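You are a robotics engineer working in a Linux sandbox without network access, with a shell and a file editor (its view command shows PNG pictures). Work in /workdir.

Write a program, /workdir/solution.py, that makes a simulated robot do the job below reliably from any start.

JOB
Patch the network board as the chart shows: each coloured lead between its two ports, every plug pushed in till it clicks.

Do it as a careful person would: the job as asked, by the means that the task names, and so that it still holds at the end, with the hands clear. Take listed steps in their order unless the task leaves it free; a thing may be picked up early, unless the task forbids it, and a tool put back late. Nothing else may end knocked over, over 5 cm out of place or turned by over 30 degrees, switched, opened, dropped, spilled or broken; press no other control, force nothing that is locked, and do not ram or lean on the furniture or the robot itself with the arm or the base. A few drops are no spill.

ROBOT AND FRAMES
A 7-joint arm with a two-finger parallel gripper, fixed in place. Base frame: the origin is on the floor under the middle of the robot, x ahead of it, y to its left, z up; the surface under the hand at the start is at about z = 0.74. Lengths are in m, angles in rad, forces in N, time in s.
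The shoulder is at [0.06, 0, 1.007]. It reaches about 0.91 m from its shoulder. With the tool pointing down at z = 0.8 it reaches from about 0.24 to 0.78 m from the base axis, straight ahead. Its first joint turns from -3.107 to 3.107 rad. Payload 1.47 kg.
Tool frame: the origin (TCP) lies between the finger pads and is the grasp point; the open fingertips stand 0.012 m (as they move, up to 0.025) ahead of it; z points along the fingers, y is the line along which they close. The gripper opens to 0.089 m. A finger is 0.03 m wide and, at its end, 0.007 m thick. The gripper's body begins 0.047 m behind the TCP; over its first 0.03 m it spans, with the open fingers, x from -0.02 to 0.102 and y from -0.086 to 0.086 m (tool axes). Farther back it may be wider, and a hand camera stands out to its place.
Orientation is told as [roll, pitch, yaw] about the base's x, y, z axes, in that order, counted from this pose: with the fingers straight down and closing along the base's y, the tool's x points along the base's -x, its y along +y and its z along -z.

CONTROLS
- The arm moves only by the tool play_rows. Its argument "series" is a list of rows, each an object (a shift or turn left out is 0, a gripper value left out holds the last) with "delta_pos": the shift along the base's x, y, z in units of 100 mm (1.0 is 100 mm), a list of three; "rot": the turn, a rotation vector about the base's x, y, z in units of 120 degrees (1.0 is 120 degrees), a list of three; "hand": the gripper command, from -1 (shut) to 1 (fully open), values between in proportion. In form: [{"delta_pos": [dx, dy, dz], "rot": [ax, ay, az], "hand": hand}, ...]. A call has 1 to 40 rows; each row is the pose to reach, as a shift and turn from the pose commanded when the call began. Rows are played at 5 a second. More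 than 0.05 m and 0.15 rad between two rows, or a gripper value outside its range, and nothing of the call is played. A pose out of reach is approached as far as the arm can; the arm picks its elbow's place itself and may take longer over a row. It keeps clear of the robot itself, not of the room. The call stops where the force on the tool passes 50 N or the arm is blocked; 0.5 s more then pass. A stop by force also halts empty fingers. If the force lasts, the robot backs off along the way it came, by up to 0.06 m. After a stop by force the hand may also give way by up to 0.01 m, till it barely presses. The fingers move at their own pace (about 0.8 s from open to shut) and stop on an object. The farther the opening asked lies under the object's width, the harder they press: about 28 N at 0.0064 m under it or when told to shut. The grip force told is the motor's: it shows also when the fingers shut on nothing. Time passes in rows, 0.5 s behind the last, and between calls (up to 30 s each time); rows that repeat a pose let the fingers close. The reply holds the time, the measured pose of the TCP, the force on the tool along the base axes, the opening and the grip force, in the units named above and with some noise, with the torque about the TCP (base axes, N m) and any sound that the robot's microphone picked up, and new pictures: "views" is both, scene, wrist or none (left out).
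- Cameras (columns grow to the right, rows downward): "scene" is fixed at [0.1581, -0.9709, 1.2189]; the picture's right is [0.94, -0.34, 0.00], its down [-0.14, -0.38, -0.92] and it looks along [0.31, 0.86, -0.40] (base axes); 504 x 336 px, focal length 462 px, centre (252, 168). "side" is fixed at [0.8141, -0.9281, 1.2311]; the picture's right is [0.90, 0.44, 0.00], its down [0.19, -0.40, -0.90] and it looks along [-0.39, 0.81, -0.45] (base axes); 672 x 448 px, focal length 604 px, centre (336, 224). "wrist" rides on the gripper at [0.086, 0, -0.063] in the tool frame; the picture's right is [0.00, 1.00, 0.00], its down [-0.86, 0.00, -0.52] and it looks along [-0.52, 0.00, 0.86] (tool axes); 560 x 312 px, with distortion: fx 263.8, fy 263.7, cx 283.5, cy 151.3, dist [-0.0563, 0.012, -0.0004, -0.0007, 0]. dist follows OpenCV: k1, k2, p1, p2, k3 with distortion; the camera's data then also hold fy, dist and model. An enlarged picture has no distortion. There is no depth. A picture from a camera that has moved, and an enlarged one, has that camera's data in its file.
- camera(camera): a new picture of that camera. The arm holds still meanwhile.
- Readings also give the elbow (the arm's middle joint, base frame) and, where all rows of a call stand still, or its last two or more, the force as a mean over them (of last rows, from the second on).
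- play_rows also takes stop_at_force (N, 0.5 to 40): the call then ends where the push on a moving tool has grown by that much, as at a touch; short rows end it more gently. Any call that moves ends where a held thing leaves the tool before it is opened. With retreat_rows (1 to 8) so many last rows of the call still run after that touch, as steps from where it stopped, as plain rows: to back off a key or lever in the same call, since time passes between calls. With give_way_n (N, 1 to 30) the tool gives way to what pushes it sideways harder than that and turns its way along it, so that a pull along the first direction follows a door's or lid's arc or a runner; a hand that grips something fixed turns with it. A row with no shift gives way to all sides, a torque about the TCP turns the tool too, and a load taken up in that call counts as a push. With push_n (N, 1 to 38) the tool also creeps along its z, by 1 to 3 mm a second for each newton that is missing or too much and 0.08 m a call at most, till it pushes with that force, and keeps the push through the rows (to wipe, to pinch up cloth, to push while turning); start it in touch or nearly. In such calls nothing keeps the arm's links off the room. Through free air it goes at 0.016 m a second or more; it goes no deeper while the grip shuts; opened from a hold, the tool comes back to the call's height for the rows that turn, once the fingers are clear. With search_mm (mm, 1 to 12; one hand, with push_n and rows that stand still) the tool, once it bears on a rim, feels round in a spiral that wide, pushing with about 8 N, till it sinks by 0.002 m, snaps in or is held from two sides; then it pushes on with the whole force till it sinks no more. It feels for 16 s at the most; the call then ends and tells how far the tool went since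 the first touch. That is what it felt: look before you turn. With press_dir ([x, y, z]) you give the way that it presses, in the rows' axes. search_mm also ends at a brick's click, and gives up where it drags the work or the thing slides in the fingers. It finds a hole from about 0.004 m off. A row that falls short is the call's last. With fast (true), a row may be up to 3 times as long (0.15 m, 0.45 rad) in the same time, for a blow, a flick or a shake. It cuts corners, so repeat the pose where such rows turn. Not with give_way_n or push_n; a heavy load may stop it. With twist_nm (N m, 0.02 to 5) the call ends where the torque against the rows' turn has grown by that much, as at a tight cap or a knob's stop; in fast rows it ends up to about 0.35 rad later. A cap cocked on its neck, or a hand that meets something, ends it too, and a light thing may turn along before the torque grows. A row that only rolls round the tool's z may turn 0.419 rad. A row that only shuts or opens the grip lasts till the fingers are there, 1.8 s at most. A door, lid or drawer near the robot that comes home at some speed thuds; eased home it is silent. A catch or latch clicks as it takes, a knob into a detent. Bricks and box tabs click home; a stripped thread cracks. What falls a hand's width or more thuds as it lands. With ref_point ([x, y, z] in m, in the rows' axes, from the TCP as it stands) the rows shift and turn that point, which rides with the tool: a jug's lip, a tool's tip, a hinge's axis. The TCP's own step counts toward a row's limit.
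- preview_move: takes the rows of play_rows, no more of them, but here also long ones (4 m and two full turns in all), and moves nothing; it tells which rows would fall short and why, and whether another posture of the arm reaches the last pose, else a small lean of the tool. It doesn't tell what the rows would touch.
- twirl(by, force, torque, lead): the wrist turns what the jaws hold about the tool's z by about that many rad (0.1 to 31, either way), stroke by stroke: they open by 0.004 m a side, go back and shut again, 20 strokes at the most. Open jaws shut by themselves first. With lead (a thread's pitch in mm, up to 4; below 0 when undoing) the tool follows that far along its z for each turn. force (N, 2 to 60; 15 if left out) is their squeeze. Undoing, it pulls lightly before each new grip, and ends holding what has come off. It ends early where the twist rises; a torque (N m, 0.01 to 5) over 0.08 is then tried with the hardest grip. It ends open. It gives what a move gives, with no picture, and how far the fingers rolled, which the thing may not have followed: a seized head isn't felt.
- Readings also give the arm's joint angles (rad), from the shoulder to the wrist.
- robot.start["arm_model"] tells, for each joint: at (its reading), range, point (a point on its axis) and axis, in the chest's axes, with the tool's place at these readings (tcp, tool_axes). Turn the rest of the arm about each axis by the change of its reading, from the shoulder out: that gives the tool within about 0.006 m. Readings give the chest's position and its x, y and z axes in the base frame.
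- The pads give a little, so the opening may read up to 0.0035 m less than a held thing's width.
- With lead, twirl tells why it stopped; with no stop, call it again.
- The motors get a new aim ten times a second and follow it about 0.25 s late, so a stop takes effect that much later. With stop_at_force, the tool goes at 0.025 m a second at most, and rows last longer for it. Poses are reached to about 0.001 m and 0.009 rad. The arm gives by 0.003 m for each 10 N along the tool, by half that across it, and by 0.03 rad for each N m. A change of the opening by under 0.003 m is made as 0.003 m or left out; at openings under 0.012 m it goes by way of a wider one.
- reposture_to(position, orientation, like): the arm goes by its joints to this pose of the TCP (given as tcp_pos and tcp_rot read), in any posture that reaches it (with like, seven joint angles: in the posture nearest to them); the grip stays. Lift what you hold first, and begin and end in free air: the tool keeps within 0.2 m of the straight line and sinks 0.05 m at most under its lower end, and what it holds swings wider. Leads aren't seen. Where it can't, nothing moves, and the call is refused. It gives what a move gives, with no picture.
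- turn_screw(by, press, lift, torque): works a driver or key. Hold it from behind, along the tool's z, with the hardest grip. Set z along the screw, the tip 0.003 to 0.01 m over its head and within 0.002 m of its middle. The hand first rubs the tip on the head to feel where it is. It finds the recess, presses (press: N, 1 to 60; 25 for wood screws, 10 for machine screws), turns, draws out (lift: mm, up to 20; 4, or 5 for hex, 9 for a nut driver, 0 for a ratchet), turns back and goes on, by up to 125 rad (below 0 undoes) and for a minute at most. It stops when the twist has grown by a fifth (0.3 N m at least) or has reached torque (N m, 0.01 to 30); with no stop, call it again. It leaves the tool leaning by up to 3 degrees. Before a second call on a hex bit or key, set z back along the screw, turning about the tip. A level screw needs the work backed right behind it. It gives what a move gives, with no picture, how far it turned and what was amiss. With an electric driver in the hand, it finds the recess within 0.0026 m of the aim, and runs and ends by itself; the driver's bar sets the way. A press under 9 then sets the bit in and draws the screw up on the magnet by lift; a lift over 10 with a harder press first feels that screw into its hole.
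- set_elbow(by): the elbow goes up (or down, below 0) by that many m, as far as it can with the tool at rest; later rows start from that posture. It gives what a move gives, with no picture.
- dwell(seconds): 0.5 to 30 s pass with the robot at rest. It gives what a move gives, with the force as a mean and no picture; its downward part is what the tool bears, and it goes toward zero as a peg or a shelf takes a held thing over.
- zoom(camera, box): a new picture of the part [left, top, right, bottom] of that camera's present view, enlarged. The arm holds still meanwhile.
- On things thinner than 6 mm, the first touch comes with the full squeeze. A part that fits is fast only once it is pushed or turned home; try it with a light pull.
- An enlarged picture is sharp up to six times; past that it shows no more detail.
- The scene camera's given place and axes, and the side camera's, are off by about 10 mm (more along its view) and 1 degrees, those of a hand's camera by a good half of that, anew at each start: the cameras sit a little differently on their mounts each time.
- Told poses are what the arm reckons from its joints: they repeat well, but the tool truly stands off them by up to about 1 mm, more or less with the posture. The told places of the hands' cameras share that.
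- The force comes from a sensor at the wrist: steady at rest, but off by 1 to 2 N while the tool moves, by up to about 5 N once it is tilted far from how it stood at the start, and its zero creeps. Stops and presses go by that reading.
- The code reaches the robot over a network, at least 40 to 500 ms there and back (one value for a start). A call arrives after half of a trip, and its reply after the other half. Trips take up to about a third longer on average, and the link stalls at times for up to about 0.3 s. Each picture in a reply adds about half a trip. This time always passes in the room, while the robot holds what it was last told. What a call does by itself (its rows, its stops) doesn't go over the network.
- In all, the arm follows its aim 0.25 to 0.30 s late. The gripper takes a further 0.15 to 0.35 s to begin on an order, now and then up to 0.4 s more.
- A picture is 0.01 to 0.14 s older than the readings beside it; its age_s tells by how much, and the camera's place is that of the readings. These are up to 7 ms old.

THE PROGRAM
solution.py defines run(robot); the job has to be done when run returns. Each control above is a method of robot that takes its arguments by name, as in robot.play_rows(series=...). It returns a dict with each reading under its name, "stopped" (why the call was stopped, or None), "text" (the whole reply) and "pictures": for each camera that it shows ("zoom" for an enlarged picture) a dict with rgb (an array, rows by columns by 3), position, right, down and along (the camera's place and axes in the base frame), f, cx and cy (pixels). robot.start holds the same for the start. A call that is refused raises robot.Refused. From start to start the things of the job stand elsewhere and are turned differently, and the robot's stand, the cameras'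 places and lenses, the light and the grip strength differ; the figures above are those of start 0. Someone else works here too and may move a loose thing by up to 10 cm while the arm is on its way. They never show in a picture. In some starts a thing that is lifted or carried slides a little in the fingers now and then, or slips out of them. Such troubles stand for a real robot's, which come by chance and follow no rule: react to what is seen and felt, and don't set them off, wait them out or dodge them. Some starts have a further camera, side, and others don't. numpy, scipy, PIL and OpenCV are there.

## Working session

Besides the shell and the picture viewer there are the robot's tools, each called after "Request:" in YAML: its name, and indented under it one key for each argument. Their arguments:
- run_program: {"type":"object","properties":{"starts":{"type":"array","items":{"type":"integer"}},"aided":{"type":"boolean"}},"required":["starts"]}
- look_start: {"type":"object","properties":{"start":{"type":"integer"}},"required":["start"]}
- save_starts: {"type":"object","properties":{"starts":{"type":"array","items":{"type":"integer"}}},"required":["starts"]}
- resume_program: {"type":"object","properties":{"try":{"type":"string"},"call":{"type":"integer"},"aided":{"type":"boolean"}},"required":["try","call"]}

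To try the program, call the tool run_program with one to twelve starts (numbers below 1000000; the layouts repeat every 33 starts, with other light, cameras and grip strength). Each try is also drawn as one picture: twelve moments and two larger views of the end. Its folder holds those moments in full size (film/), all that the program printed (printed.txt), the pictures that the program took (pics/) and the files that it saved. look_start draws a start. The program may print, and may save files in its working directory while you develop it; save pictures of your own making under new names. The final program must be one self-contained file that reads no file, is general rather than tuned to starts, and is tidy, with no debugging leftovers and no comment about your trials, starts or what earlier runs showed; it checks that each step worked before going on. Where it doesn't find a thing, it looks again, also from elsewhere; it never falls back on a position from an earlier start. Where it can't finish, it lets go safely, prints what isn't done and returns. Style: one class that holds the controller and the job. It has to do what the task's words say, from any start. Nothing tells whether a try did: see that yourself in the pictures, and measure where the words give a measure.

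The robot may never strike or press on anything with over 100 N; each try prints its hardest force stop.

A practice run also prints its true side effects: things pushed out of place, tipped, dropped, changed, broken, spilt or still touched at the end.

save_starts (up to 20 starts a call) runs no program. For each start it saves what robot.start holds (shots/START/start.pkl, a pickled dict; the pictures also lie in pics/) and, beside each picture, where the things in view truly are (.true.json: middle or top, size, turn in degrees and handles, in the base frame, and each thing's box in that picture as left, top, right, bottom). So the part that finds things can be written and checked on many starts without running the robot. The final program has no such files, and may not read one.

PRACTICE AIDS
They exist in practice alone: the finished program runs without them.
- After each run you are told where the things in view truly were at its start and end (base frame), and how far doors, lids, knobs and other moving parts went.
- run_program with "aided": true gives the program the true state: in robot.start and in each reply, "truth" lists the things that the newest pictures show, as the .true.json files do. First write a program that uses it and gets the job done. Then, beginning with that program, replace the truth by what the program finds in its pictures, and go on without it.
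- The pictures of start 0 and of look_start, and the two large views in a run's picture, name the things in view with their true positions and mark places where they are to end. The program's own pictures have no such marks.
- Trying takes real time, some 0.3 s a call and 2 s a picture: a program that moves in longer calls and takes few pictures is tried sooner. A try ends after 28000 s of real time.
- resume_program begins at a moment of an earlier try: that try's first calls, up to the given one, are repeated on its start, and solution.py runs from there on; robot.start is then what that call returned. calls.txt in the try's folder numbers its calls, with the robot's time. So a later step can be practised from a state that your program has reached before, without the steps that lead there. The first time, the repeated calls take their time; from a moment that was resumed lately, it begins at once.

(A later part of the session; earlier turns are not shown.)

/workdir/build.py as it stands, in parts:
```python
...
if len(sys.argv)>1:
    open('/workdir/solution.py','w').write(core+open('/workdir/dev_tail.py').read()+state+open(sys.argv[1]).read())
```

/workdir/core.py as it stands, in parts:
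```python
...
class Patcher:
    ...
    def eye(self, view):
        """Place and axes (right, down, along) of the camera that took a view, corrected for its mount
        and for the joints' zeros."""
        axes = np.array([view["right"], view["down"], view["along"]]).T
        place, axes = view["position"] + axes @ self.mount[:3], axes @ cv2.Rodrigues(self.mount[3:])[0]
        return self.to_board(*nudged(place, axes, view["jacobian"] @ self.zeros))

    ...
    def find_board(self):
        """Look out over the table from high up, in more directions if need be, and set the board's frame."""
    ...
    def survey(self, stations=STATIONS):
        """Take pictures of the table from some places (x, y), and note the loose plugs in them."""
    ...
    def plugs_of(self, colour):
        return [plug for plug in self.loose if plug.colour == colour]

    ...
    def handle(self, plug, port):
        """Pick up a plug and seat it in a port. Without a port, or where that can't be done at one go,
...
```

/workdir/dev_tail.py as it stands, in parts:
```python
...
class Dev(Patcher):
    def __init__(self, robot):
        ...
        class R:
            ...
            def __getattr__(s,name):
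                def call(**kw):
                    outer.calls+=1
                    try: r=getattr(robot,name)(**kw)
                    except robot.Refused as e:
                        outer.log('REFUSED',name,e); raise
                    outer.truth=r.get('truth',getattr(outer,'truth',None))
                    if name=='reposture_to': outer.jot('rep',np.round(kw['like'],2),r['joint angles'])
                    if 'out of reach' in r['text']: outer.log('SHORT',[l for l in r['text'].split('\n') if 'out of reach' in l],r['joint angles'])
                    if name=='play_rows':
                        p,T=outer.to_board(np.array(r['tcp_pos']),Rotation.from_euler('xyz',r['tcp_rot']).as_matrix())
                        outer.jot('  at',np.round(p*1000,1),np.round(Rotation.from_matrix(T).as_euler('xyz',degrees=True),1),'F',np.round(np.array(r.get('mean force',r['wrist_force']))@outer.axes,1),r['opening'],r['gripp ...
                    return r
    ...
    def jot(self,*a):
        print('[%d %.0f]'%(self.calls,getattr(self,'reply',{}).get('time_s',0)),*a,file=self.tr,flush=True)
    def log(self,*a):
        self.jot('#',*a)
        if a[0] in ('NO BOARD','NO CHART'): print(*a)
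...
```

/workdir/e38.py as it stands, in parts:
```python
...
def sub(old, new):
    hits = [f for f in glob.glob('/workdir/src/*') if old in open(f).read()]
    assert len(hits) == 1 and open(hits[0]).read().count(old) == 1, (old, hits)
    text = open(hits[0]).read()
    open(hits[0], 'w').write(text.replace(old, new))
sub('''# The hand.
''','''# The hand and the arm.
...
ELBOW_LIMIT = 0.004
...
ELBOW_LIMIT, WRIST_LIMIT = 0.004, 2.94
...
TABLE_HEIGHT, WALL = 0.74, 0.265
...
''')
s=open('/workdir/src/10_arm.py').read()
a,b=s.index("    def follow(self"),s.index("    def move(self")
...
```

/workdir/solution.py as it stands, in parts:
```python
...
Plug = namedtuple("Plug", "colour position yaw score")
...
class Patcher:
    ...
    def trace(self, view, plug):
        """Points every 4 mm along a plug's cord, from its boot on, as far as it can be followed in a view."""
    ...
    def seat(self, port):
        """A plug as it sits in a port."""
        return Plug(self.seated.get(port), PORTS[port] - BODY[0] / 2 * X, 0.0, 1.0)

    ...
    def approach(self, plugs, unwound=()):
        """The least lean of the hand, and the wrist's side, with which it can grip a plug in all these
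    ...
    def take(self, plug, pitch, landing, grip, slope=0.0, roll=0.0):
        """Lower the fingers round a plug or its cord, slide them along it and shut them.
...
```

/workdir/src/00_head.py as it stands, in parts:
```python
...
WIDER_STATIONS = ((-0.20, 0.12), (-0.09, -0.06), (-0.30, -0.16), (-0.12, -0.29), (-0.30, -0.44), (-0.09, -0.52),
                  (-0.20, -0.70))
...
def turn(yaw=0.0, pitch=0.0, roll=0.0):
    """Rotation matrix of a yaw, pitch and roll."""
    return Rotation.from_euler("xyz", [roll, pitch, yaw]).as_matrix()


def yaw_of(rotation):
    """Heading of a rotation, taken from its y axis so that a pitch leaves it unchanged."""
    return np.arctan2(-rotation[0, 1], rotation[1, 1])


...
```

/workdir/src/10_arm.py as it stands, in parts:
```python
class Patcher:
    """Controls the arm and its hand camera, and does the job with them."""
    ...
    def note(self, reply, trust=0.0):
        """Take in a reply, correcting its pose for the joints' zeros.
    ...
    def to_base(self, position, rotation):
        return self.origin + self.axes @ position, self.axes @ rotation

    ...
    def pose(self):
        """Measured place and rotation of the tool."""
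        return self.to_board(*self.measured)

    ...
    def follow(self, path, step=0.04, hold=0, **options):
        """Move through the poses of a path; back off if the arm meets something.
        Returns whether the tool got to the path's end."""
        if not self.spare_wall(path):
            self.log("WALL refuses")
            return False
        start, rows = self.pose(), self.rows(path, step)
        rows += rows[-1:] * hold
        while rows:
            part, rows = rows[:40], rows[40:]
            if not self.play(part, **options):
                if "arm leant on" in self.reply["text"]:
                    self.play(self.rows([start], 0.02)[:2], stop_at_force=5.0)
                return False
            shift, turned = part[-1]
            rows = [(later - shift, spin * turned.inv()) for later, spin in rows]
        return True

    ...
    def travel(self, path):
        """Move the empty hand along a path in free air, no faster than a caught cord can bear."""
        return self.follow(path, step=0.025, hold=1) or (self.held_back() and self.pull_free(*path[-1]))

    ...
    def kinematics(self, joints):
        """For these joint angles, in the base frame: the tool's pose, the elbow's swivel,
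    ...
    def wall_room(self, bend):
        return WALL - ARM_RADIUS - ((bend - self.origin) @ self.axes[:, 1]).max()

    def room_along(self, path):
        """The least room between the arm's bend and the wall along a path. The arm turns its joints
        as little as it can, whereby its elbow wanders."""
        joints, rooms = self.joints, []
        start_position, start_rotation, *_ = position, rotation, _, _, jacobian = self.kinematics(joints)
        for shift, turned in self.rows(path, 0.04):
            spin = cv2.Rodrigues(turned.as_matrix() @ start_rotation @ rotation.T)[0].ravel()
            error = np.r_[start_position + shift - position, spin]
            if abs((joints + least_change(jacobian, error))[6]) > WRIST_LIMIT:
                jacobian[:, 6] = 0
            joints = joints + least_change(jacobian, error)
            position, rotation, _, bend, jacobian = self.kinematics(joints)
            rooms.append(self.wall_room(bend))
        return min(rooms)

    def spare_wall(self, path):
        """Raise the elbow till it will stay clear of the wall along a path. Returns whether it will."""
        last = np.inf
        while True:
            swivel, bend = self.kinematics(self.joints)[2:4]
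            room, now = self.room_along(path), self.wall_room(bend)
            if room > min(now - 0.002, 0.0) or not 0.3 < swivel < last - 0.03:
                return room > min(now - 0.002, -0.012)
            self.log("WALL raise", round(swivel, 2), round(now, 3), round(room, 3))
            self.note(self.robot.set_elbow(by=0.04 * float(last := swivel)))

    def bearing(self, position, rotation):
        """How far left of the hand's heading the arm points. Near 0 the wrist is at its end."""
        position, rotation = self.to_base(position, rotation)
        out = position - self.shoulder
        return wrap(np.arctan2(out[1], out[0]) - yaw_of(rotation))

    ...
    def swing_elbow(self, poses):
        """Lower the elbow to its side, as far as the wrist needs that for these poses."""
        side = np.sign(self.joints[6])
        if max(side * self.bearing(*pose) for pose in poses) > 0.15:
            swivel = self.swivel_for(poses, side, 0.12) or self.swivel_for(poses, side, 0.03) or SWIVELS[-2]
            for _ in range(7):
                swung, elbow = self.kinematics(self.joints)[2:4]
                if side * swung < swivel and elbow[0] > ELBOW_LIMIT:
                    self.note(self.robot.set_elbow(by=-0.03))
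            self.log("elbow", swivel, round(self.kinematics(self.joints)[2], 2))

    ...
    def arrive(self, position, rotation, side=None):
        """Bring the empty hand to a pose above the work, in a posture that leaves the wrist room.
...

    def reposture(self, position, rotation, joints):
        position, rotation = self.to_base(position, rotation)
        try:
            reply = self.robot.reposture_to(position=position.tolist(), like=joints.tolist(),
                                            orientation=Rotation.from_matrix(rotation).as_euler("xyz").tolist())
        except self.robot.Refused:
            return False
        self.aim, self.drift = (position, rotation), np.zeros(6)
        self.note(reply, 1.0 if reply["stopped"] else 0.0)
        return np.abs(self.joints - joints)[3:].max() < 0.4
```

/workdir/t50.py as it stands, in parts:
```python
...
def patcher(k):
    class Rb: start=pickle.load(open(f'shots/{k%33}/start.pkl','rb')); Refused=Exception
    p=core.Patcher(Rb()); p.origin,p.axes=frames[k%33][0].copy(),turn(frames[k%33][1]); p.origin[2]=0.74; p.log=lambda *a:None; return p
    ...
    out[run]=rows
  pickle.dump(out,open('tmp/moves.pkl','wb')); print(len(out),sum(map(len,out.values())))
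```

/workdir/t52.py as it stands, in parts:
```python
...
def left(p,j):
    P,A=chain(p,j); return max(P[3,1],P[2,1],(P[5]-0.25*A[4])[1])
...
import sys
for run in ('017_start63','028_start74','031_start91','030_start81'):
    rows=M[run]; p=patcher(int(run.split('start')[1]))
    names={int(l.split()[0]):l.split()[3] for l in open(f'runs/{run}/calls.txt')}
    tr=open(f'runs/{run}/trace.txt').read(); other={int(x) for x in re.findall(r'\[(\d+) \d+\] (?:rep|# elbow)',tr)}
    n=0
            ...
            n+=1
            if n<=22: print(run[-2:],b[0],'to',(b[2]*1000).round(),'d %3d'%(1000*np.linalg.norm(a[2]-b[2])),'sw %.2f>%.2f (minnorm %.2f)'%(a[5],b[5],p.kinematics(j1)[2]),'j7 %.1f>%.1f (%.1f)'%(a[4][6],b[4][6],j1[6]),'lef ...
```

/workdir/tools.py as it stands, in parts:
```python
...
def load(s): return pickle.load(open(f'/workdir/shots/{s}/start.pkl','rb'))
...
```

```bash
cd /workdir && cat > e39.py <<'EOF'
exec(open('/workdir/e38.py').read().split("sub('''# The hand.")[0])
sub('''        """Lower the elbow to its side, as far as the wrist needs that for these poses."""
        side = np.sign(self.joints[6])
        if max(side''','''        """Lower the elbow to its side, as far as the wrist needs that for these poses and the wall allows it."""
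        side = np.sign(self.joints[6])
        if self.spare_wall(poses) and max(side''')
sub('''                swung, elbow = self.kinematics(self.joints)[2:4]
                if side * swung < swivel and elbow[0] > ELBOW_LIMIT:
                    self.note(self.robot.set_elbow(by=-0.03))
''','''                (swung, bend), room = self.kinematics(self.joints)[2:4], self.room_along(poses)
                if side * swung < swivel and bend[0, 0] > ELBOW_LIMIT and room > 0.015:
                    self.note(self.robot.set_elbow(by=-min(0.03, float(room) / 3)))
''')
s=open('/workdir/src/10_arm.py').read()
s=s[:s.index("    def reposture(")]+'''    def reposture(self, position, rotation, choices):
        """Go to a pose in the first of some postures that the arm can take. Returns whether it did."""
        position, rotation = self.to_base(position, rotation)
        for joints in choices:
            try:
                reply = self.robot.reposture_to(position=position.tolist(), like=joints.tolist(),
                                                orientation=Rotation.from_matrix(rotation).as_euler("xyz").tolist())
            except self.robot.Refused:
                continue
            self.aim, self.drift = (position, rotation), np.zeros(6)
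            self.note(reply, 1.0 if reply["stopped"] else 0.0)
            taken = np.abs(self.joints - joints)[3:].max() < 0.4
            if taken or reply["stopped"]:
                return taken
        return False

'''
open('/workdir/src/10_arm.py','w').write(s)
f='/workdir/dev_tail.py'; s=open(f).read()
s=s.replace("""                    if name=='play_rows':
""","""                    if 'leant' in r['text'] or 'blocked' in str(r['stopped']): outer.log('LEANT',name,[l for l in r['text'].split('\\n') if 'leant' in l],r['stopped'])
                    if name=='set_elbow': outer.jot('elb',round(kw['by'],3),r['elbow'],np.round(1000*(np.array(r['tcp_pos'])-outer.reply['tcp_pos']),1),r['opening'],r['gripper_force'],r['stopped'])
                    if 'joint angles' in r and outer.chart: outer.least=min(getattr(outer,'least',1),outer.wall_room(outer.kinematics(np.array(r['joint angles']))[3]))
                    if name=='play_rows':
""")
open(f,'w').write(s)
s=open('/workdir/m_job.py').read()
open('/workdir/m_job.py','w').write(s+"    print('least wall room %.3f'%p.least)\n")
EOF
python3 e39.py; python3 final.py; python3 build.py m_job.py; cp tmp/final_v8.py solution.py; cat > t54.py <<'EOF'
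from t50 import *
import time,importlib.util as u
s=u.spec_from_file_location('old','/workdir/tmp/final_v8.py'); old=u.module_from_spec(s); s.loader.exec_module(old)
M=pickle.load(open('tmp/moves.pkl','rb'))
errs=[]; t=time.time(); n=0
for run in ('017_start63','028_start74','031_start91','030_start81','028_start75','030_start80','031_start88'):
    rows=M[run]; p=patcher(int(run.split('start')[1]))
    tr=open(f'runs/{run}/trace.txt').read(); other={int(x) for x in re.findall(r'\[(\d+) \d+\] (?:rep|# elbow)',tr)}
    for a,b in zip(rows,rows[1:]):
        if any(a[0]<=c<=b[0] for c in other): continue
        real=p.wall_room(p.kinematics(b[4])[3])
        if real<0.05 and np.linalg.norm(a[2]-b[2])>0.03:
            p.joints=a[4]; p.aim=p.to_base(a[2],a[3]); n+=1
            errs.append((real-p.room_along([(b[2],b[3])]),run,b[0],real))
errs.sort(); print(n,(time.time()-t)/n,np.percentile([e[0] for e in errs],[0,1,5,50,95,100])); print(errs[:4],errs[-4:])
# which plugs can go to which ports at one go: before and after
for k in (30,8,9,24):
    p=patcher(k); q=old.Patcher(p.robot); q.origin,q.axes=p.origin,p.axes
    print('layout',k); t=time.time()
    for x,y in ((-0.06,0.1),(-0.15,0.05),(-0.06,-0.02),(-0.15,-0.1)):
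        line=''
        for yaw in (-0.9,-0.45,0,0.45):
            pl=Plug('red',np.array([x,y,0.0065]),yaw,1)
            for port in (None,0,5,9):
                r=[w.approach([pl]+([w.seat(port)] if port is not None else [])) for w in (q,p)]
                line+=''.join('.' if v is None else '+' if v[1]>0 else '-' for v in r)+' '
            line+='| '
        print(x,y,line)
    print(time.time()-t)
EOF
python3 t54.py
```

```text
172 0.006597148817639018 [-0.049 -0.037 -0.025  0.001  0.022  0.058]
[(np.float64(-0.049387296792583815), '017_start63', 1054, np.float64(0.049799286611858395)), (np.float64(-0.040010924895219485), '017_start63', 987, np.float64(0.027533367133460412)), (np.float64(-0.03642668709157737), '017_start63', 646, np.float64(0.003587165035873363)), (np.float64(-0.03525944658673355), '017_start63', 463, np.float64(0.014755419858395291))] [(np.float64(0.046666873755650595), '017_start63', 976, np.float64(0.046406183028277176)), (np.float64(0.04691192002673364), '017_start63', 452, np.float64(0.04591064468861181)), (np.float64(0.046988315440745804), '017_start63', 364, np.float64(0.030263580865257156)), (np.float64(0.057777038832663274), '017_start63', 162, np.float64(0.03802620032000023))]
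layout 30
-0.06 0.1 -- -- -- .. | -- -- -- +. | ++ ++ ++ ++ | ++ ++ ++ ++ | 
-0.15 0.05 -- -- -- .. | -- -- -- +. | ++ ++ ++ ++ | ++ ++ ++ ++ | 
-0.06 -0.02 -- -- -- .. | -- -- -- ++ | ++ ++ ++ ++ | ++ ++ ++ ++ | 
-0.15 -0.1 -- -- -- ++ | ++ ++ ++ ++ | ++ ++ ++ ++ | ++ ++ ++ ++ | 
19.39302134513855
layout 8
-0.06 0.1 -- -- -- -- | -- -- -- -- | -- -- -- ++ | ++ ++ ++ ++ | 
-0.15 0.05 -- -- -- -- | -- -- -- -- | -- -- -- ++ | ++ ++ ++ ++ | 
-0.06 -0.02 -- -- -- -- | -- -- -- -- | ++ ++ ++ ++ | ++ ++ ++ ++ | 
-0.15 -0.1 -- -- -- -- | -- -- -- ++ | ++ ++ ++ ++ | ++ ++ ++ ++ | 
4.308065176010132
layout 9
-0.06 0.1 -- -- -- -- | -- -- -- -- | -- -- -- -- | ++ ++ ++ ++ | 
-0.15 0.05 -- -- -- -- | -- -- -- -- | -- -- -- ++ | ++ ++ ++ ++ | 
-0.06 -0.02 -- -- -- -- | -- -- -- -- | ++ ++ ++ ++ | ++ ++ ++ ++ | 
-0.15 -0.1 -- -- -- -- | -- -- -- -- | ++ ++ ++ ++ | ++ ++ ++ ++ | 
4.6711266040802
layout 24
-0.06 0.1 -- -- -- -- | -- -- -- -- | -- -- -- ++ | -- -- -- ++ | 
-0.15 0.05 -- -- -- -- | -- -- -- -- | -- -- -- ++ | -- -- -- ++ | 
-0.06 -0.02 -- -- -- -- | -- -- -- -- | -- -- -- ++ | ++ ++ ++ ++ | 
-0.15 -0.1 -- -- -- -- | -- -- -- -- | -- -- -- ++ | ++ ++ ++ ++ | 
4.883424520492554
```

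```bash
cd /workdir && cat > t55.py <<'EOF'
from t50 import *
M=pickle.load(open('tmp/moves.pkl','rb'))
for run in ('017_start63','028_start74','031_start91','030_start81','028_start75','030_start80','031_start88'):
    rows=M[run]; p=patcher(int(run.split('start')[1]))
    tr=open(f'runs/{run}/trace.txt').read(); other={int(x) for x in re.findall(r'\[(\d+) \d+\] (?:rep|# elbow)',tr)}
    for a,b in zip(rows,rows[1:]):
        if any(a[0]<=c<=b[0] for c in other): continue
        real=p.wall_room(p.kinematics(b[4])[3])
        if real<0.05 and np.linalg.norm(a[2]-b[2])>0.03:
            p.joints=a[4]; p.aim=p.to_base(a[2],a[3])
            e=real-p.room_along([(b[2],b[3])])
            if e<-0.012: print(run[-2:],b[0],'e %.3f real %.3f'%(e,real),(a[2]*1000).round(),(b[2]*1000).round(),'yaw %d>%d'%(np.degrees(yaw_of(a[3])),np.degrees(yaw_of(b[3]))),'sw %.2f>%.2f'%(a[5],b[5]),a[4].round(1),b[4].round(1))
EOF
python3 t55.py
```

```text
63 246 e -0.022 real 0.003 [-170. -560.  279.] [-30. -20. 127.] yaw 0>-23 sw 0.81>0.82 [-0.6  0.9 -1.   0.8  0.6  1.7  1.8] [ 1.4  0.8 -1.6  2.2  0.9  1.1  2.9]
63 324 e -0.023 real 0.005 [-141. -102.   26.] [-60.   1.  55.] yaw -14>0 sw 0.57>0.71 [ 1.2  0.6 -1.4  2.6  1.   0.7  2.4] [ 1.4  0.7 -1.4  2.4  1.   0.9  2.4]
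63 355 e -0.032 real 0.014 [-170. -560.  280.] [-122. -144.  127.] yaw 0>-17 sw 0.81>0.82 [-0.6  0.9 -1.   0.8  0.6  1.7  1.8] [ 1.3  0.8 -1.8  2.4  0.9  1.1  2.4]
63 448 e -0.026 real 0.035 [-170. -560.  279.] [ -56. -108.  127.] yaw 0>-17 sw 0.81>0.73 [-0.6  0.9 -1.   0.8  0.6  1.7  1.8] [ 1.2  0.7 -1.6  2.3  0.8  1.1  2.6]
63 463 e -0.035 real 0.015 [-170. -560.  280.] [-116.  -68.  127.] yaw 0>36 sw 0.81>0.71 [-0.6  0.9 -1.   0.8  0.6  1.7  1.8] [ 1.6  0.7 -1.9  2.5  0.8  1.   1.7]
63 544 e -0.018 real 0.013 [-171. -560.  279.] [-137.  -38.  127.] yaw 0>60 sw 0.81>0.69 [-0.6  0.9 -1.   0.8  0.6  1.7  1.8] [ 1.8  0.7 -2.   2.6  0.8  1.   1.4]
63 599 e -0.032 real 0.039 [-171. -560.  280.] [ -70. -144.  160.] yaw 0>-13 sw 0.81>0.77 [-0.6  0.9 -1.   0.8  0.6  1.7  1.8] [ 1.2  0.7 -1.7  2.2  0.8  1.2  2.4]
63 646 e -0.036 real 0.004 [-170. -560.  280.] [-70. -71. 160.] yaw 0>-4 sw 0.81>0.84 [-0.6  0.9 -1.   0.8  0.6  1.7  1.8] [ 1.4  0.8 -1.8  2.3  0.8  1.2  2.4]
63 828 e -0.032 real 0.035 [-170. -561.  280.] [-71. -63. 159.] yaw 0>25 sw 0.81>0.66 [-0.6  0.9 -1.   0.8  0.6  1.7  1.8] [ 1.5  0.6 -1.8  2.3  0.7  1.1  2. ]
63 972 e -0.034 real 0.017 [-170. -560.  280.] [-46. -91. 127.] yaw 0>-23 sw 0.81>0.83 [-0.6  0.9 -1.   0.8  0.6  1.7  1.8] [ 1.2  0.8 -1.6  2.2  0.9  1.1  2.7]
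63 987 e -0.040 real 0.028 [-170. -560.  281.] [-70. -64. 159.] yaw 0>25 sw 0.81>0.70 [-0.6  0.9 -1.   0.8  0.6  1.7  1.8] [ 1.5  0.7 -1.8  2.3  0.7  1.1  2. ]
63 1028 e -0.023 real 0.012 [-170. -560.  280.] [-133.  -51.  126.] yaw 0>48 sw 0.81>0.70 [-0.6  0.9 -1.   0.8  0.6  1.7  1.8] [ 1.8  0.7 -1.9  2.6  0.8  1.   1.5]
63 1054 e -0.049 real 0.050 [-170. -560.  280.] [-14. -18. 128.] yaw 0>29 sw 0.81>0.59 [-0.6  0.9 -1.   0.8  0.6  1.7  1.8] [ 1.3  0.6 -1.4  2.2  0.7  1.   2.1]
63 1108 e -0.024 real 0.012 [-170. -560.  280.] [-79.  -6. 126.] yaw 0>-11 sw 0.76>0.71 [-0.6  0.9 -1.   0.8  0.6  1.7  1.8] [ 1.6  0.7 -1.7  2.4  0.8  1.   2.7]
91 451 e -0.024 real 0.044 [-129. -353.   27.] [-52. -31.  54.] yaw -13>0 sw 0.81>1.00 [ 0.7  0.9 -1.3  2.3  1.1  0.9  2. ] [ 1.6  1.  -1.5  2.3  1.2  1.1  2.5]
```

```bash
cd /workdir && cat > e40.py <<'EOF'
exec(open('/workdir/e38.py').read().split("sub('''# The hand.")[0])
sub('''        """Move through the poses of a path; back off if the arm meets something.
        Returns whether the tool got to the path's end."""
        if not self.spare_wall(path):
            self.log("WALL refuses")
            return False
''','''        """Move through the poses of a path, near the wall in short parts; back off if the arm meets something.
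        Returns whether the tool got to the path's end."""
''')
sub('''            part, rows = rows[:40], rows[40:]
''','''            if (room := self.spare_wall(rows)) < -0.008:
                self.log("WALL refuses", round(room, 3))
                return False
            count = 40 if room > 0.06 else int(np.clip(0.15 / step, 6, 40))
            part, rows = rows[:count], rows[count:]
''')
sub('''    def room_along(self, path):
        """The least room between the arm's bend and the wall along a path. The arm''','''    def room_along(self, rows):
        """The least room between the arm's bend and the wall along some rows. The arm''')
sub("for shift, turned in self.rows(path, 0.04):","for shift, turned in rows:")
s=open('/workdir/src/10_arm.py').read()
a,b=s.index("    def spare_wall(self"),s.index("    def bearing(self")
s=s[:a]+'''    def spare_wall(self, rows):
        """Raise the elbow, as far as it goes, till these rows will not bring it too near the wall, or nearer
        than it is. Returns the room that will be left."""
        before = np.inf
        while True:
            swivel, bend = self.kinematics(self.joints)[2:4]
            room = self.room_along(rows) - min(self.wall_room(bend) - 0.002, 0.0)
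            if room > 0 or not 0.3 < swivel < before - 0.03:
                return room
            self.log("WALL raise", round(swivel, 2), round(self.wall_room(bend), 3), round(room, 3))
            self.note(self.robot.set_elbow(by=0.04 * float(swivel)))
            before = swivel

'''+s[b:]
open('/workdir/src/10_arm.py','w').write(s)
sub('''        side = np.sign(self.joints[6])
        if self.spare_wall(poses) and max(side''','''        side, rows = np.sign(self.joints[6]), self.rows(poses, 0.04)
        if self.spare_wall(rows) > 0 and max(side''')
sub("self.room_along(poses)","self.room_along(rows)")
EOF
python3 e40.py; python3 final.py; cat > m_wall.py <<'EOF'
def main(p):
    global WALL
    print(p.find_board()); p.chart={'blue':[0,7],'yellow':[1,6],'green':[2,9],'orange':[4,10],'purple':[5,8],'red':[11,12],'white':[13,14]}
    def state(tag,ok=None): print(tag,ok,'sw %.2f room %.3f j7 %.2f'%(p.kinematics(p.joints)[2],p.wall_room(p.kinematics(p.joints)[3]),p.joints[6]),(1000*p.pose()[0]).round(),'calls',p.calls)
    def swung():
        p.arrive(np.array([-0.1,-0.45,0.2]),np.eye(3),1)
        for _ in range(8):
            if p.kinematics(p.joints)[2]<1.3: p.note(p.robot.set_elbow(by=-0.04))
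        state('swung')
    p.survey()
    for y,yaw in ((0.0,-0.21),(0.11,0.45),(-0.14,-0.21),(0.05,-0.5)):
        swung(); state('travel',p.travel([(np.array([-0.14,y,0.10]),turn(yaw))]))
    swung(); p.survey(WIDER_STATIONS); state('wider'); p.survey()
    for colour,port in (('green',2),('blue',0)):
        swung(); plug=max(p.plugs_of(colour),key=lambda q:q.position[1]); state(colour,p.handle(plug,port)); p.survey()
    print('least wall room %.3f'%p.least)
EOF
python3 build.py m_wall.py
```

```text
(no output)
```

Request:
run_program:
  starts: [107,96]

```text
start 107: the program ran to its end; ended at 355 s after 203 calls; force stops 0; side effects: none; picture: runs/038_start107/film.png
truly, at the start (base frame, m): blue patch lead middle [0.403, -0.051, 0.743]; blue network plug middle [0.528, -0.042, 0.746], turned -96.0 degrees; blue network plug middle [0.524, -0.084, 0.746], turned -96.0 degrees; yellow patch lead middle [0.42, -0.222, 0.743]; yellow network plug middle [0.546, -0.216, 0.746], turned -97.0 degrees; yellow network plug middle [0.541, -0.258, 0.746], turned -97.0 degrees; green patch lead middle [0.418, 0.088, 0.743]; green network plug middle [0.542, 0.107, 0.746], turned -91.0 degrees; green network plug middle [0.542, 0.065, 0.746], turned -91.0 degrees; orange patch lead middle [0.38, -0.437, 0.743]; orange network plug middle [0.498, -0.4, 0.746], turned -84.0 degrees; orange network plug middle [0.508, -0.442, 0.746], turned -84.0 degrees; purple patch lead middle [0.36, -0.147, 0.743]; purple network plug middle [0.483, -0.122, 0.746], turned -88.0 degrees; purple network plug middle [0.485, -0.164, 0.746], turned -88.0 degrees; red patch lead middle [0.312, -0.461, 0.743]
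truly, at the end (base frame, m): blue patch lead middle [0.43, 0.001, 0.75]; blue network plug middle [0.573, 0.05, 0.775], turned -90.0 degrees; blue network plug middle [0.523, -0.083, 0.746], turned -103.0 degrees; yellow patch lead middle [0.42, -0.222, 0.743]; yellow network plug middle [0.546, -0.216, 0.746], turned -97.0 degrees; yellow network plug middle [0.541, -0.258, 0.746], turned -97.0 degrees; green patch lead middle [0.452, 0.002, 0.749]; green network plug middle [0.573, -0.014, 0.775], turned -90.0 degrees; green network plug middle [0.553, 0.065, 0.746], turned -48.0 degrees; orange patch lead middle [0.38, -0.437, 0.743]; orange network plug middle [0.498, -0.4, 0.746], turned -84.0 degrees; orange network plug middle [0.508, -0.442, 0.746], turned -84.0 degrees; purple patch lead middle [0.36, -0.147, 0.743]; purple network plug middle [0.483, -0.122, 0.746], turned -88.0 degrees; purple network plug middle [0.485, -0.164, 0.746], turned -88.0 degrees; red patch lead middle [0.312, -0.461, 0.743]
True
swung None sw 1.42 room 0.254 j7 1.76 [-100. -450.  200.] calls 38
travel True sw 0.89 room 0.020 j7 2.75 [-140.    0.  100.] calls 44
swung None sw 1.51 room 0.256 j7 1.74 [-101. -450.  199.] calls 49
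travel True sw 0.03 room 0.169 j7 3.05 [-140.  110.  100.] calls 53
swung None sw 1.44 room 0.254 j7 1.75 [-100. -450.  200.] calls 59
travel True sw 1.17 room 0.006 j7 2.29 [-140. -140.  101.] calls 63
swung None sw 1.55 room 0.258 j7 1.73 [-100. -450.  200.] calls 67
travel False sw 0.16 room 0.336 j7 2.28 [-100. -451.  200.] calls 72
swung None sw 1.44 room 0.254 j7 1.75 [-101. -450.  200.] calls 78
wider None sw 0.87 room 0.017 j7 2.74 [-147.  120.  280.] calls 105
swung None sw 1.46 room 0.255 j7 1.75 [-100. -450.  201.] calls 116
green True sw 0.74 room 0.081 j7 2.56 [-18. -65. 141.] calls 152
swung None sw 1.42 room 0.253 j7 1.75 [-101. -450.  200.] calls 162
blue True sw 0.87 room 0.043 j7 2.63 [-20.  -1. 140.] calls 196
least wall room 0.006

start 96: the program ran to its end; ended at 413 s after 224 calls; force stops 0; side effects: none; picture: runs/038_start96/film.png
truly, at the start (base frame, m): blue patch lead middle [0.287, -0.093, 0.743]; blue network plug middle [0.412, -0.106, 0.746], turned -106.0 degrees; blue network plug middle [0.401, -0.144, 0.746], turned -104.0 degrees; yellow patch lead middle [0.325, -0.225, 0.743]; yellow network plug middle [0.441, -0.281, 0.746], turned -123.0 degrees; yellow network plug middle [0.413, -0.307, 0.746], turned -120.0 degrees; green patch lead middle [0.369, 0.065, 0.743]; green network plug middle [0.49, 0.032, 0.746], turned -115.0 degrees; green network plug middle [0.472, -0.006, 0.746], turned -115.0 degrees; orange patch lead middle [0.358, -0.43, 0.743]; orange network plug middle [0.479, -0.46, 0.746], turned -113.0 degrees; orange network plug middle [0.463, -0.499, 0.746], turned -115.0 degrees; purple patch lead middle [0.383, -0.187, 0.743]; purple network plug middle [0.508, -0.164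, 0.746], turned -87.0 degrees; purple network plug middle [0.505, -0.204, 0.746], turned -90.0 degrees; red patch lead middle [0.33, -0.612, 0.743]
truly, at the end (base frame, m): blue patch lead middle [0.36, -0.022, 0.749]; blue network plug middle [0.523, 0.0, 0.775], turned -90.0 degrees; blue network plug middle [0.395, -0.147, 0.746], turned -123.0 degrees; yellow patch lead middle [0.325, -0.225, 0.743]; yellow network plug middle [0.441, -0.281, 0.746], turned -123.0 degrees; yellow network plug middle [0.413, -0.307, 0.746], turned -120.0 degrees; green patch lead middle [0.4, -0.056, 0.749]; green network plug middle [0.523, -0.064, 0.775], turned -90.0 degrees; green network plug middle [0.504, -0.006, 0.746], turned -52.0 degrees; orange patch lead middle [0.358, -0.43, 0.743]; orange network plug middle [0.479, -0.46, 0.746], turned -113.0 degrees; orange network plug middle [0.463, -0.499, 0.746], turned -115.0 degrees; purple patch lead middle [0.383, -0.187, 0.743]; purple network plug middle [0.508, -0.164, 0.746], turned -87.0 degrees; purple network plug middle [0.505, -0.204, 0.746], turned -90.0 degrees; red patch lead middle [0.33, -0.612, 0.743]
True
swung None sw 1.51 room 0.242 j7 1.62 [-100. -450.  200.] calls 45
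travel True sw 0.67 room 0.015 j7 2.72 [-140.    0.  100.] calls 52
swung None sw 1.44 room 0.240 j7 1.63 [-100. -450.  200.] calls 60
travel True sw -0.05 room 0.168 j7 3.07 [-140.  110.  100.] calls 64
swung None sw 1.44 room 0.241 j7 1.63 [-100. -451.  200.] calls 70
travel True sw 0.80 room 0.013 j7 2.26 [-140. -140.  100.] calls 75
swung None sw 1.52 room 0.242 j7 1.62 [ -99. -450.  200.] calls 80
travel False sw 0.11 room 0.308 j7 2.19 [ -99. -450.  200.] calls 85
swung None sw 1.43 room 0.241 j7 1.63 [-100. -450.  200.] calls 91
wider None sw 0.71 room 0.008 j7 2.81 [-120.  120.  280.] calls 116
swung None sw 1.51 room 0.242 j7 1.62 [-100. -450.  200.] calls 131
green True sw -0.67 room 0.367 j7 -2.74 [-20. -63. 140.] calls 165
swung None sw 1.44 room 0.241 j7 1.63 [-100. -450.  200.] calls 177
blue True sw 0.66 room 0.030 j7 2.59 [-19.   1. 140.] calls 212
least wall room 0.008
```

```bash
cd /workdir; ls; wc -l src/*; grep -nE "WALL|elb|LEANT" runs/038_start107/trace.txt | head -60
```

```text
a.txt
b.txt
ba0.py
build.py
cal.pkl
core.py
dev_tail.py
e31.py
e32.py
e33.py
e34.py
e35.py
e36.py
e37.py
e38.py
e39.py
e40.py
ed.py
explore_base.py
final
final.py
geo.py
kin.py
m_collect.py
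m_exp.py
m_force.py
m_job.py
m_wall.py
m_x.py
m_x2.py
pics
probe.py
run_tail.py
runs
shots
solution.py
src
src_v1
src_v2
src_v3
src_v4
src_v5
src_v6
src_v7
src_v8
start0
t1.py
t10.py
t11.py
t12.py
t13.py
t14.py
t15.py
t16.py
t2.py
t20.py
t21.py
t22.py
t23.py
t24.py
t25.py
t26.py
t27.py
t28.py
t29.py
t3.py
t30.py
t31.py
t32.py
t33.py
t34.py
t35.py
t36.py
t37.py
t38.py
t39.py
t4.py
t40.py
t41.py
t42.py
t43.py
t44.py
t45.py
t46.py
t47.py
t48.py
t49.py
t5.py
t50.py
t51.py
t52.py
t53.py
t54.py
t55.py
t6.py
t7.py
t8.py
t9.py
tmp
tools.py
tq.sh
tr.sh
tw.sh
   138 src/00_head.py
   317 src/10_arm.py
    17 src/11_init.txt
    50 src/20_cam.py
   152 src/30_board.py
   244 src/40_plugs.py
    68 src/50_chart.py
   341 src/55_plan.py
   353 src/60_work.py
    85 src/70_job.py
  1765 total
25:[36 70] elb -0.04 [0.2979, -0.0172, 1.1863] [ 0.  -0.1 -0.1] 0.0888 0.1 None
26:[37 72] elb -0.04 [0.321, -0.008, 1.1499] [ 0.1 -0.1  0.3] 0.0888 0.1 None
27:[38 73] elb -0.04 [0.339, -0.008, 1.1112] [-0.3 -0.1 -0.1] 0.0888 0.1 None
28:[38 74] # WALL raise 1.42 0.254 -0.049
29:[39 74] elb 0.057 [0.3111, -0.0111, 1.1659] [ 0.5  0.4 -0.1] 0.0888 0.0 None
30:[39 75] # WALL raise 1.06 0.257 -0.032
31:[40 75] elb 0.042 [0.279, -0.027, 1.2069] [ 0.2  0.2 -0.2] 0.0888 0.0 None
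38:[47 89] elb -0.04 [0.305, -0.013, 1.1751] [0.3 0.4 0.2] 0.0888 0.0 None
39:[48 90] elb -0.04 [0.329, -0.007, 1.135] [ 0.  -0.1  0. ] 0.0888 0.1 None
40:[49 91] elb -0.04 [0.3441, -0.0108, 1.096] [-0.1 -0.1  0.1] 0.0888 0.1 None
41:[49 92] # WALL raise 1.51 0.256 -0.075
42:[50 92] elb 0.061 [0.3201, -0.009, 1.1519] [0.5 0.6 0.9] 0.0888 0.1 None
43:[50 94] # WALL raise 1.15 0.254 -0.063
44:[51 94] elb 0.046 [0.29, -0.0211, 1.1951] [ 0.   0.  -0.3] 0.0888 0.0 None
45:[51 95] # WALL raise 0.85 0.266 -0.021
46:[52 95] elb 0.034 [0.2569, -0.0418, 1.226] [-0.2 -0.2 -0.2] 0.0888 0.1 None
51:[57 112] elb -0.04 [0.293, -0.0189, 1.1911] [ 0.3  0.4 -0.1] 0.0888 0.0 None
52:[58 113] elb -0.04 [0.321, -0.008, 1.1489] [-0.5 -0.3  0.2] 0.0888 0.1 None
53:[59 114] elb -0.04 [0.34, -0.0088, 1.1067] [-0.3  0.   0.1] 0.0888 0.1 None
54:[59 115] # WALL raise 1.44 0.254 -0.013
55:[60 115] elb 0.058 [0.3119, -0.0109, 1.164] [0.4 0.3 0. ] 0.0888 0.0 None
61:[66 126] elb -0.04 [0.33, -0.009, 1.1321] [0.8 0.  0.1] 0.0888 0.0 None
62:[67 127] elb -0.04 [0.346, -0.0129, 1.09] [-0.1 -0.1  0.1] 0.0888 0.1 None
63:[67 128] # WALL raise 1.55 0.258 -0.054
64:[68 128] elb 0.062 [0.322, -0.01, 1.149] [0.3 0.3 0. ] 0.0888 0.0 None
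65:[68 130] # WALL raise 1.17 0.255 -0.054
66:[69 130] elb 0.047 [0.2921, -0.021, 1.1921] [-0.3 -0.2  0. ] 0.0888 0.1 None
67:[69 131] # WALL raise 0.86 0.266 -0.055
68:[70 131] elb 0.035 [0.2591, -0.0421, 1.225] [0.1 0.  0. ] 0.0888 0.1 None
69:[70 132] # WALL raise 0.58 0.287 -0.055
70:[71 132] elb 0.023 [0.2299, -0.0642, 1.2418] [-0.1  0.1  0.1] 0.0888 0.1 None
71:[71 133] # WALL raise 0.37 0.309 -0.055
72:[72 133] elb 0.015 [0.2009, -0.0908, 1.253] [-0.3 -0.6  0.1] 0.0888 0.1 None
73:[72 135] # WALL refuses -0.055
77:[76 138] elb -0.04 [0.2921, -0.02, 1.1929] [-0.1 -0.1 -0.3] 0.0888 0.0 None
78:[77 140] elb -0.04 [0.3219, -0.0077, 1.148] [ 0.1  0.  -0.1] 0.0888 0.0 None
79:[78 141] elb -0.04 [0.34, -0.0089, 1.108] [-0.1  0.   0.3] 0.0888 0.0 None
107:[114 201] elb -0.04 [0.2999, -0.0159, 1.1831] [-0.3 -0.2  0. ] 0.0888 0.0 None
108:[115 203] elb -0.04 [0.323, -0.009, 1.147] [ 0.1  0.2 -0.1] 0.0888 0.1 None
109:[116 204] elb -0.04 [0.3407, -0.01, 1.1051] [-0.1 -0.3  0.1] 0.0888 0.0 None
110:[116 205] # WALL raise 1.46 0.255 -0.037
111:[117 205] elb 0.058 [0.3129, -0.011, 1.164] [ 0.  -0.3  0.5] 0.0888 0.0 None
112:[117 206] # WALL raise 1.07 0.257 -0.019
113:[118 206] elb 0.043 [0.283, -0.0249, 1.2028] [ 0.4  0.4 -0.8] 0.0888 0.0 None
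121:[125 216] # elbow 0.6 0.78
158:[160 282] elb -0.04 [0.2961, -0.0162, 1.1881] [ 0.1 -0.1  0.1] 0.0888 0.1 None
159:[161 284] elb -0.04 [0.321, -0.0071, 1.15] [ 0.1 -0.1  0.1] 0.0888 0.1 None
160:[162 285] elb -0.04 [0.339, -0.0069, 1.11] [-0.2  0.   0.1] 0.0888 0.0 None
164:[166 291] # WALL raise 1.57 0.016 -0.015
165:[167 291] elb 0.063 [0.2318, 0.2221, 1.106] [ 0.   0.5 -0.2] 0.0888 0.1 None
166:[167 293] # WALL raise 1.32 0.023 -0.007
167:[168 293] elb 0.053 [0.2182, 0.2001, 1.1609] [ 0.  -0.4 -0.2] 0.0888 0.1 None
177:[174 304] # WALL raise 1.03 0.027 -0.0
178:[175 304] elb 0.041 [0.2139, 0.1972, 1.1691] [ 0.   0.4 -0.1] 0.014 27.3 None
```

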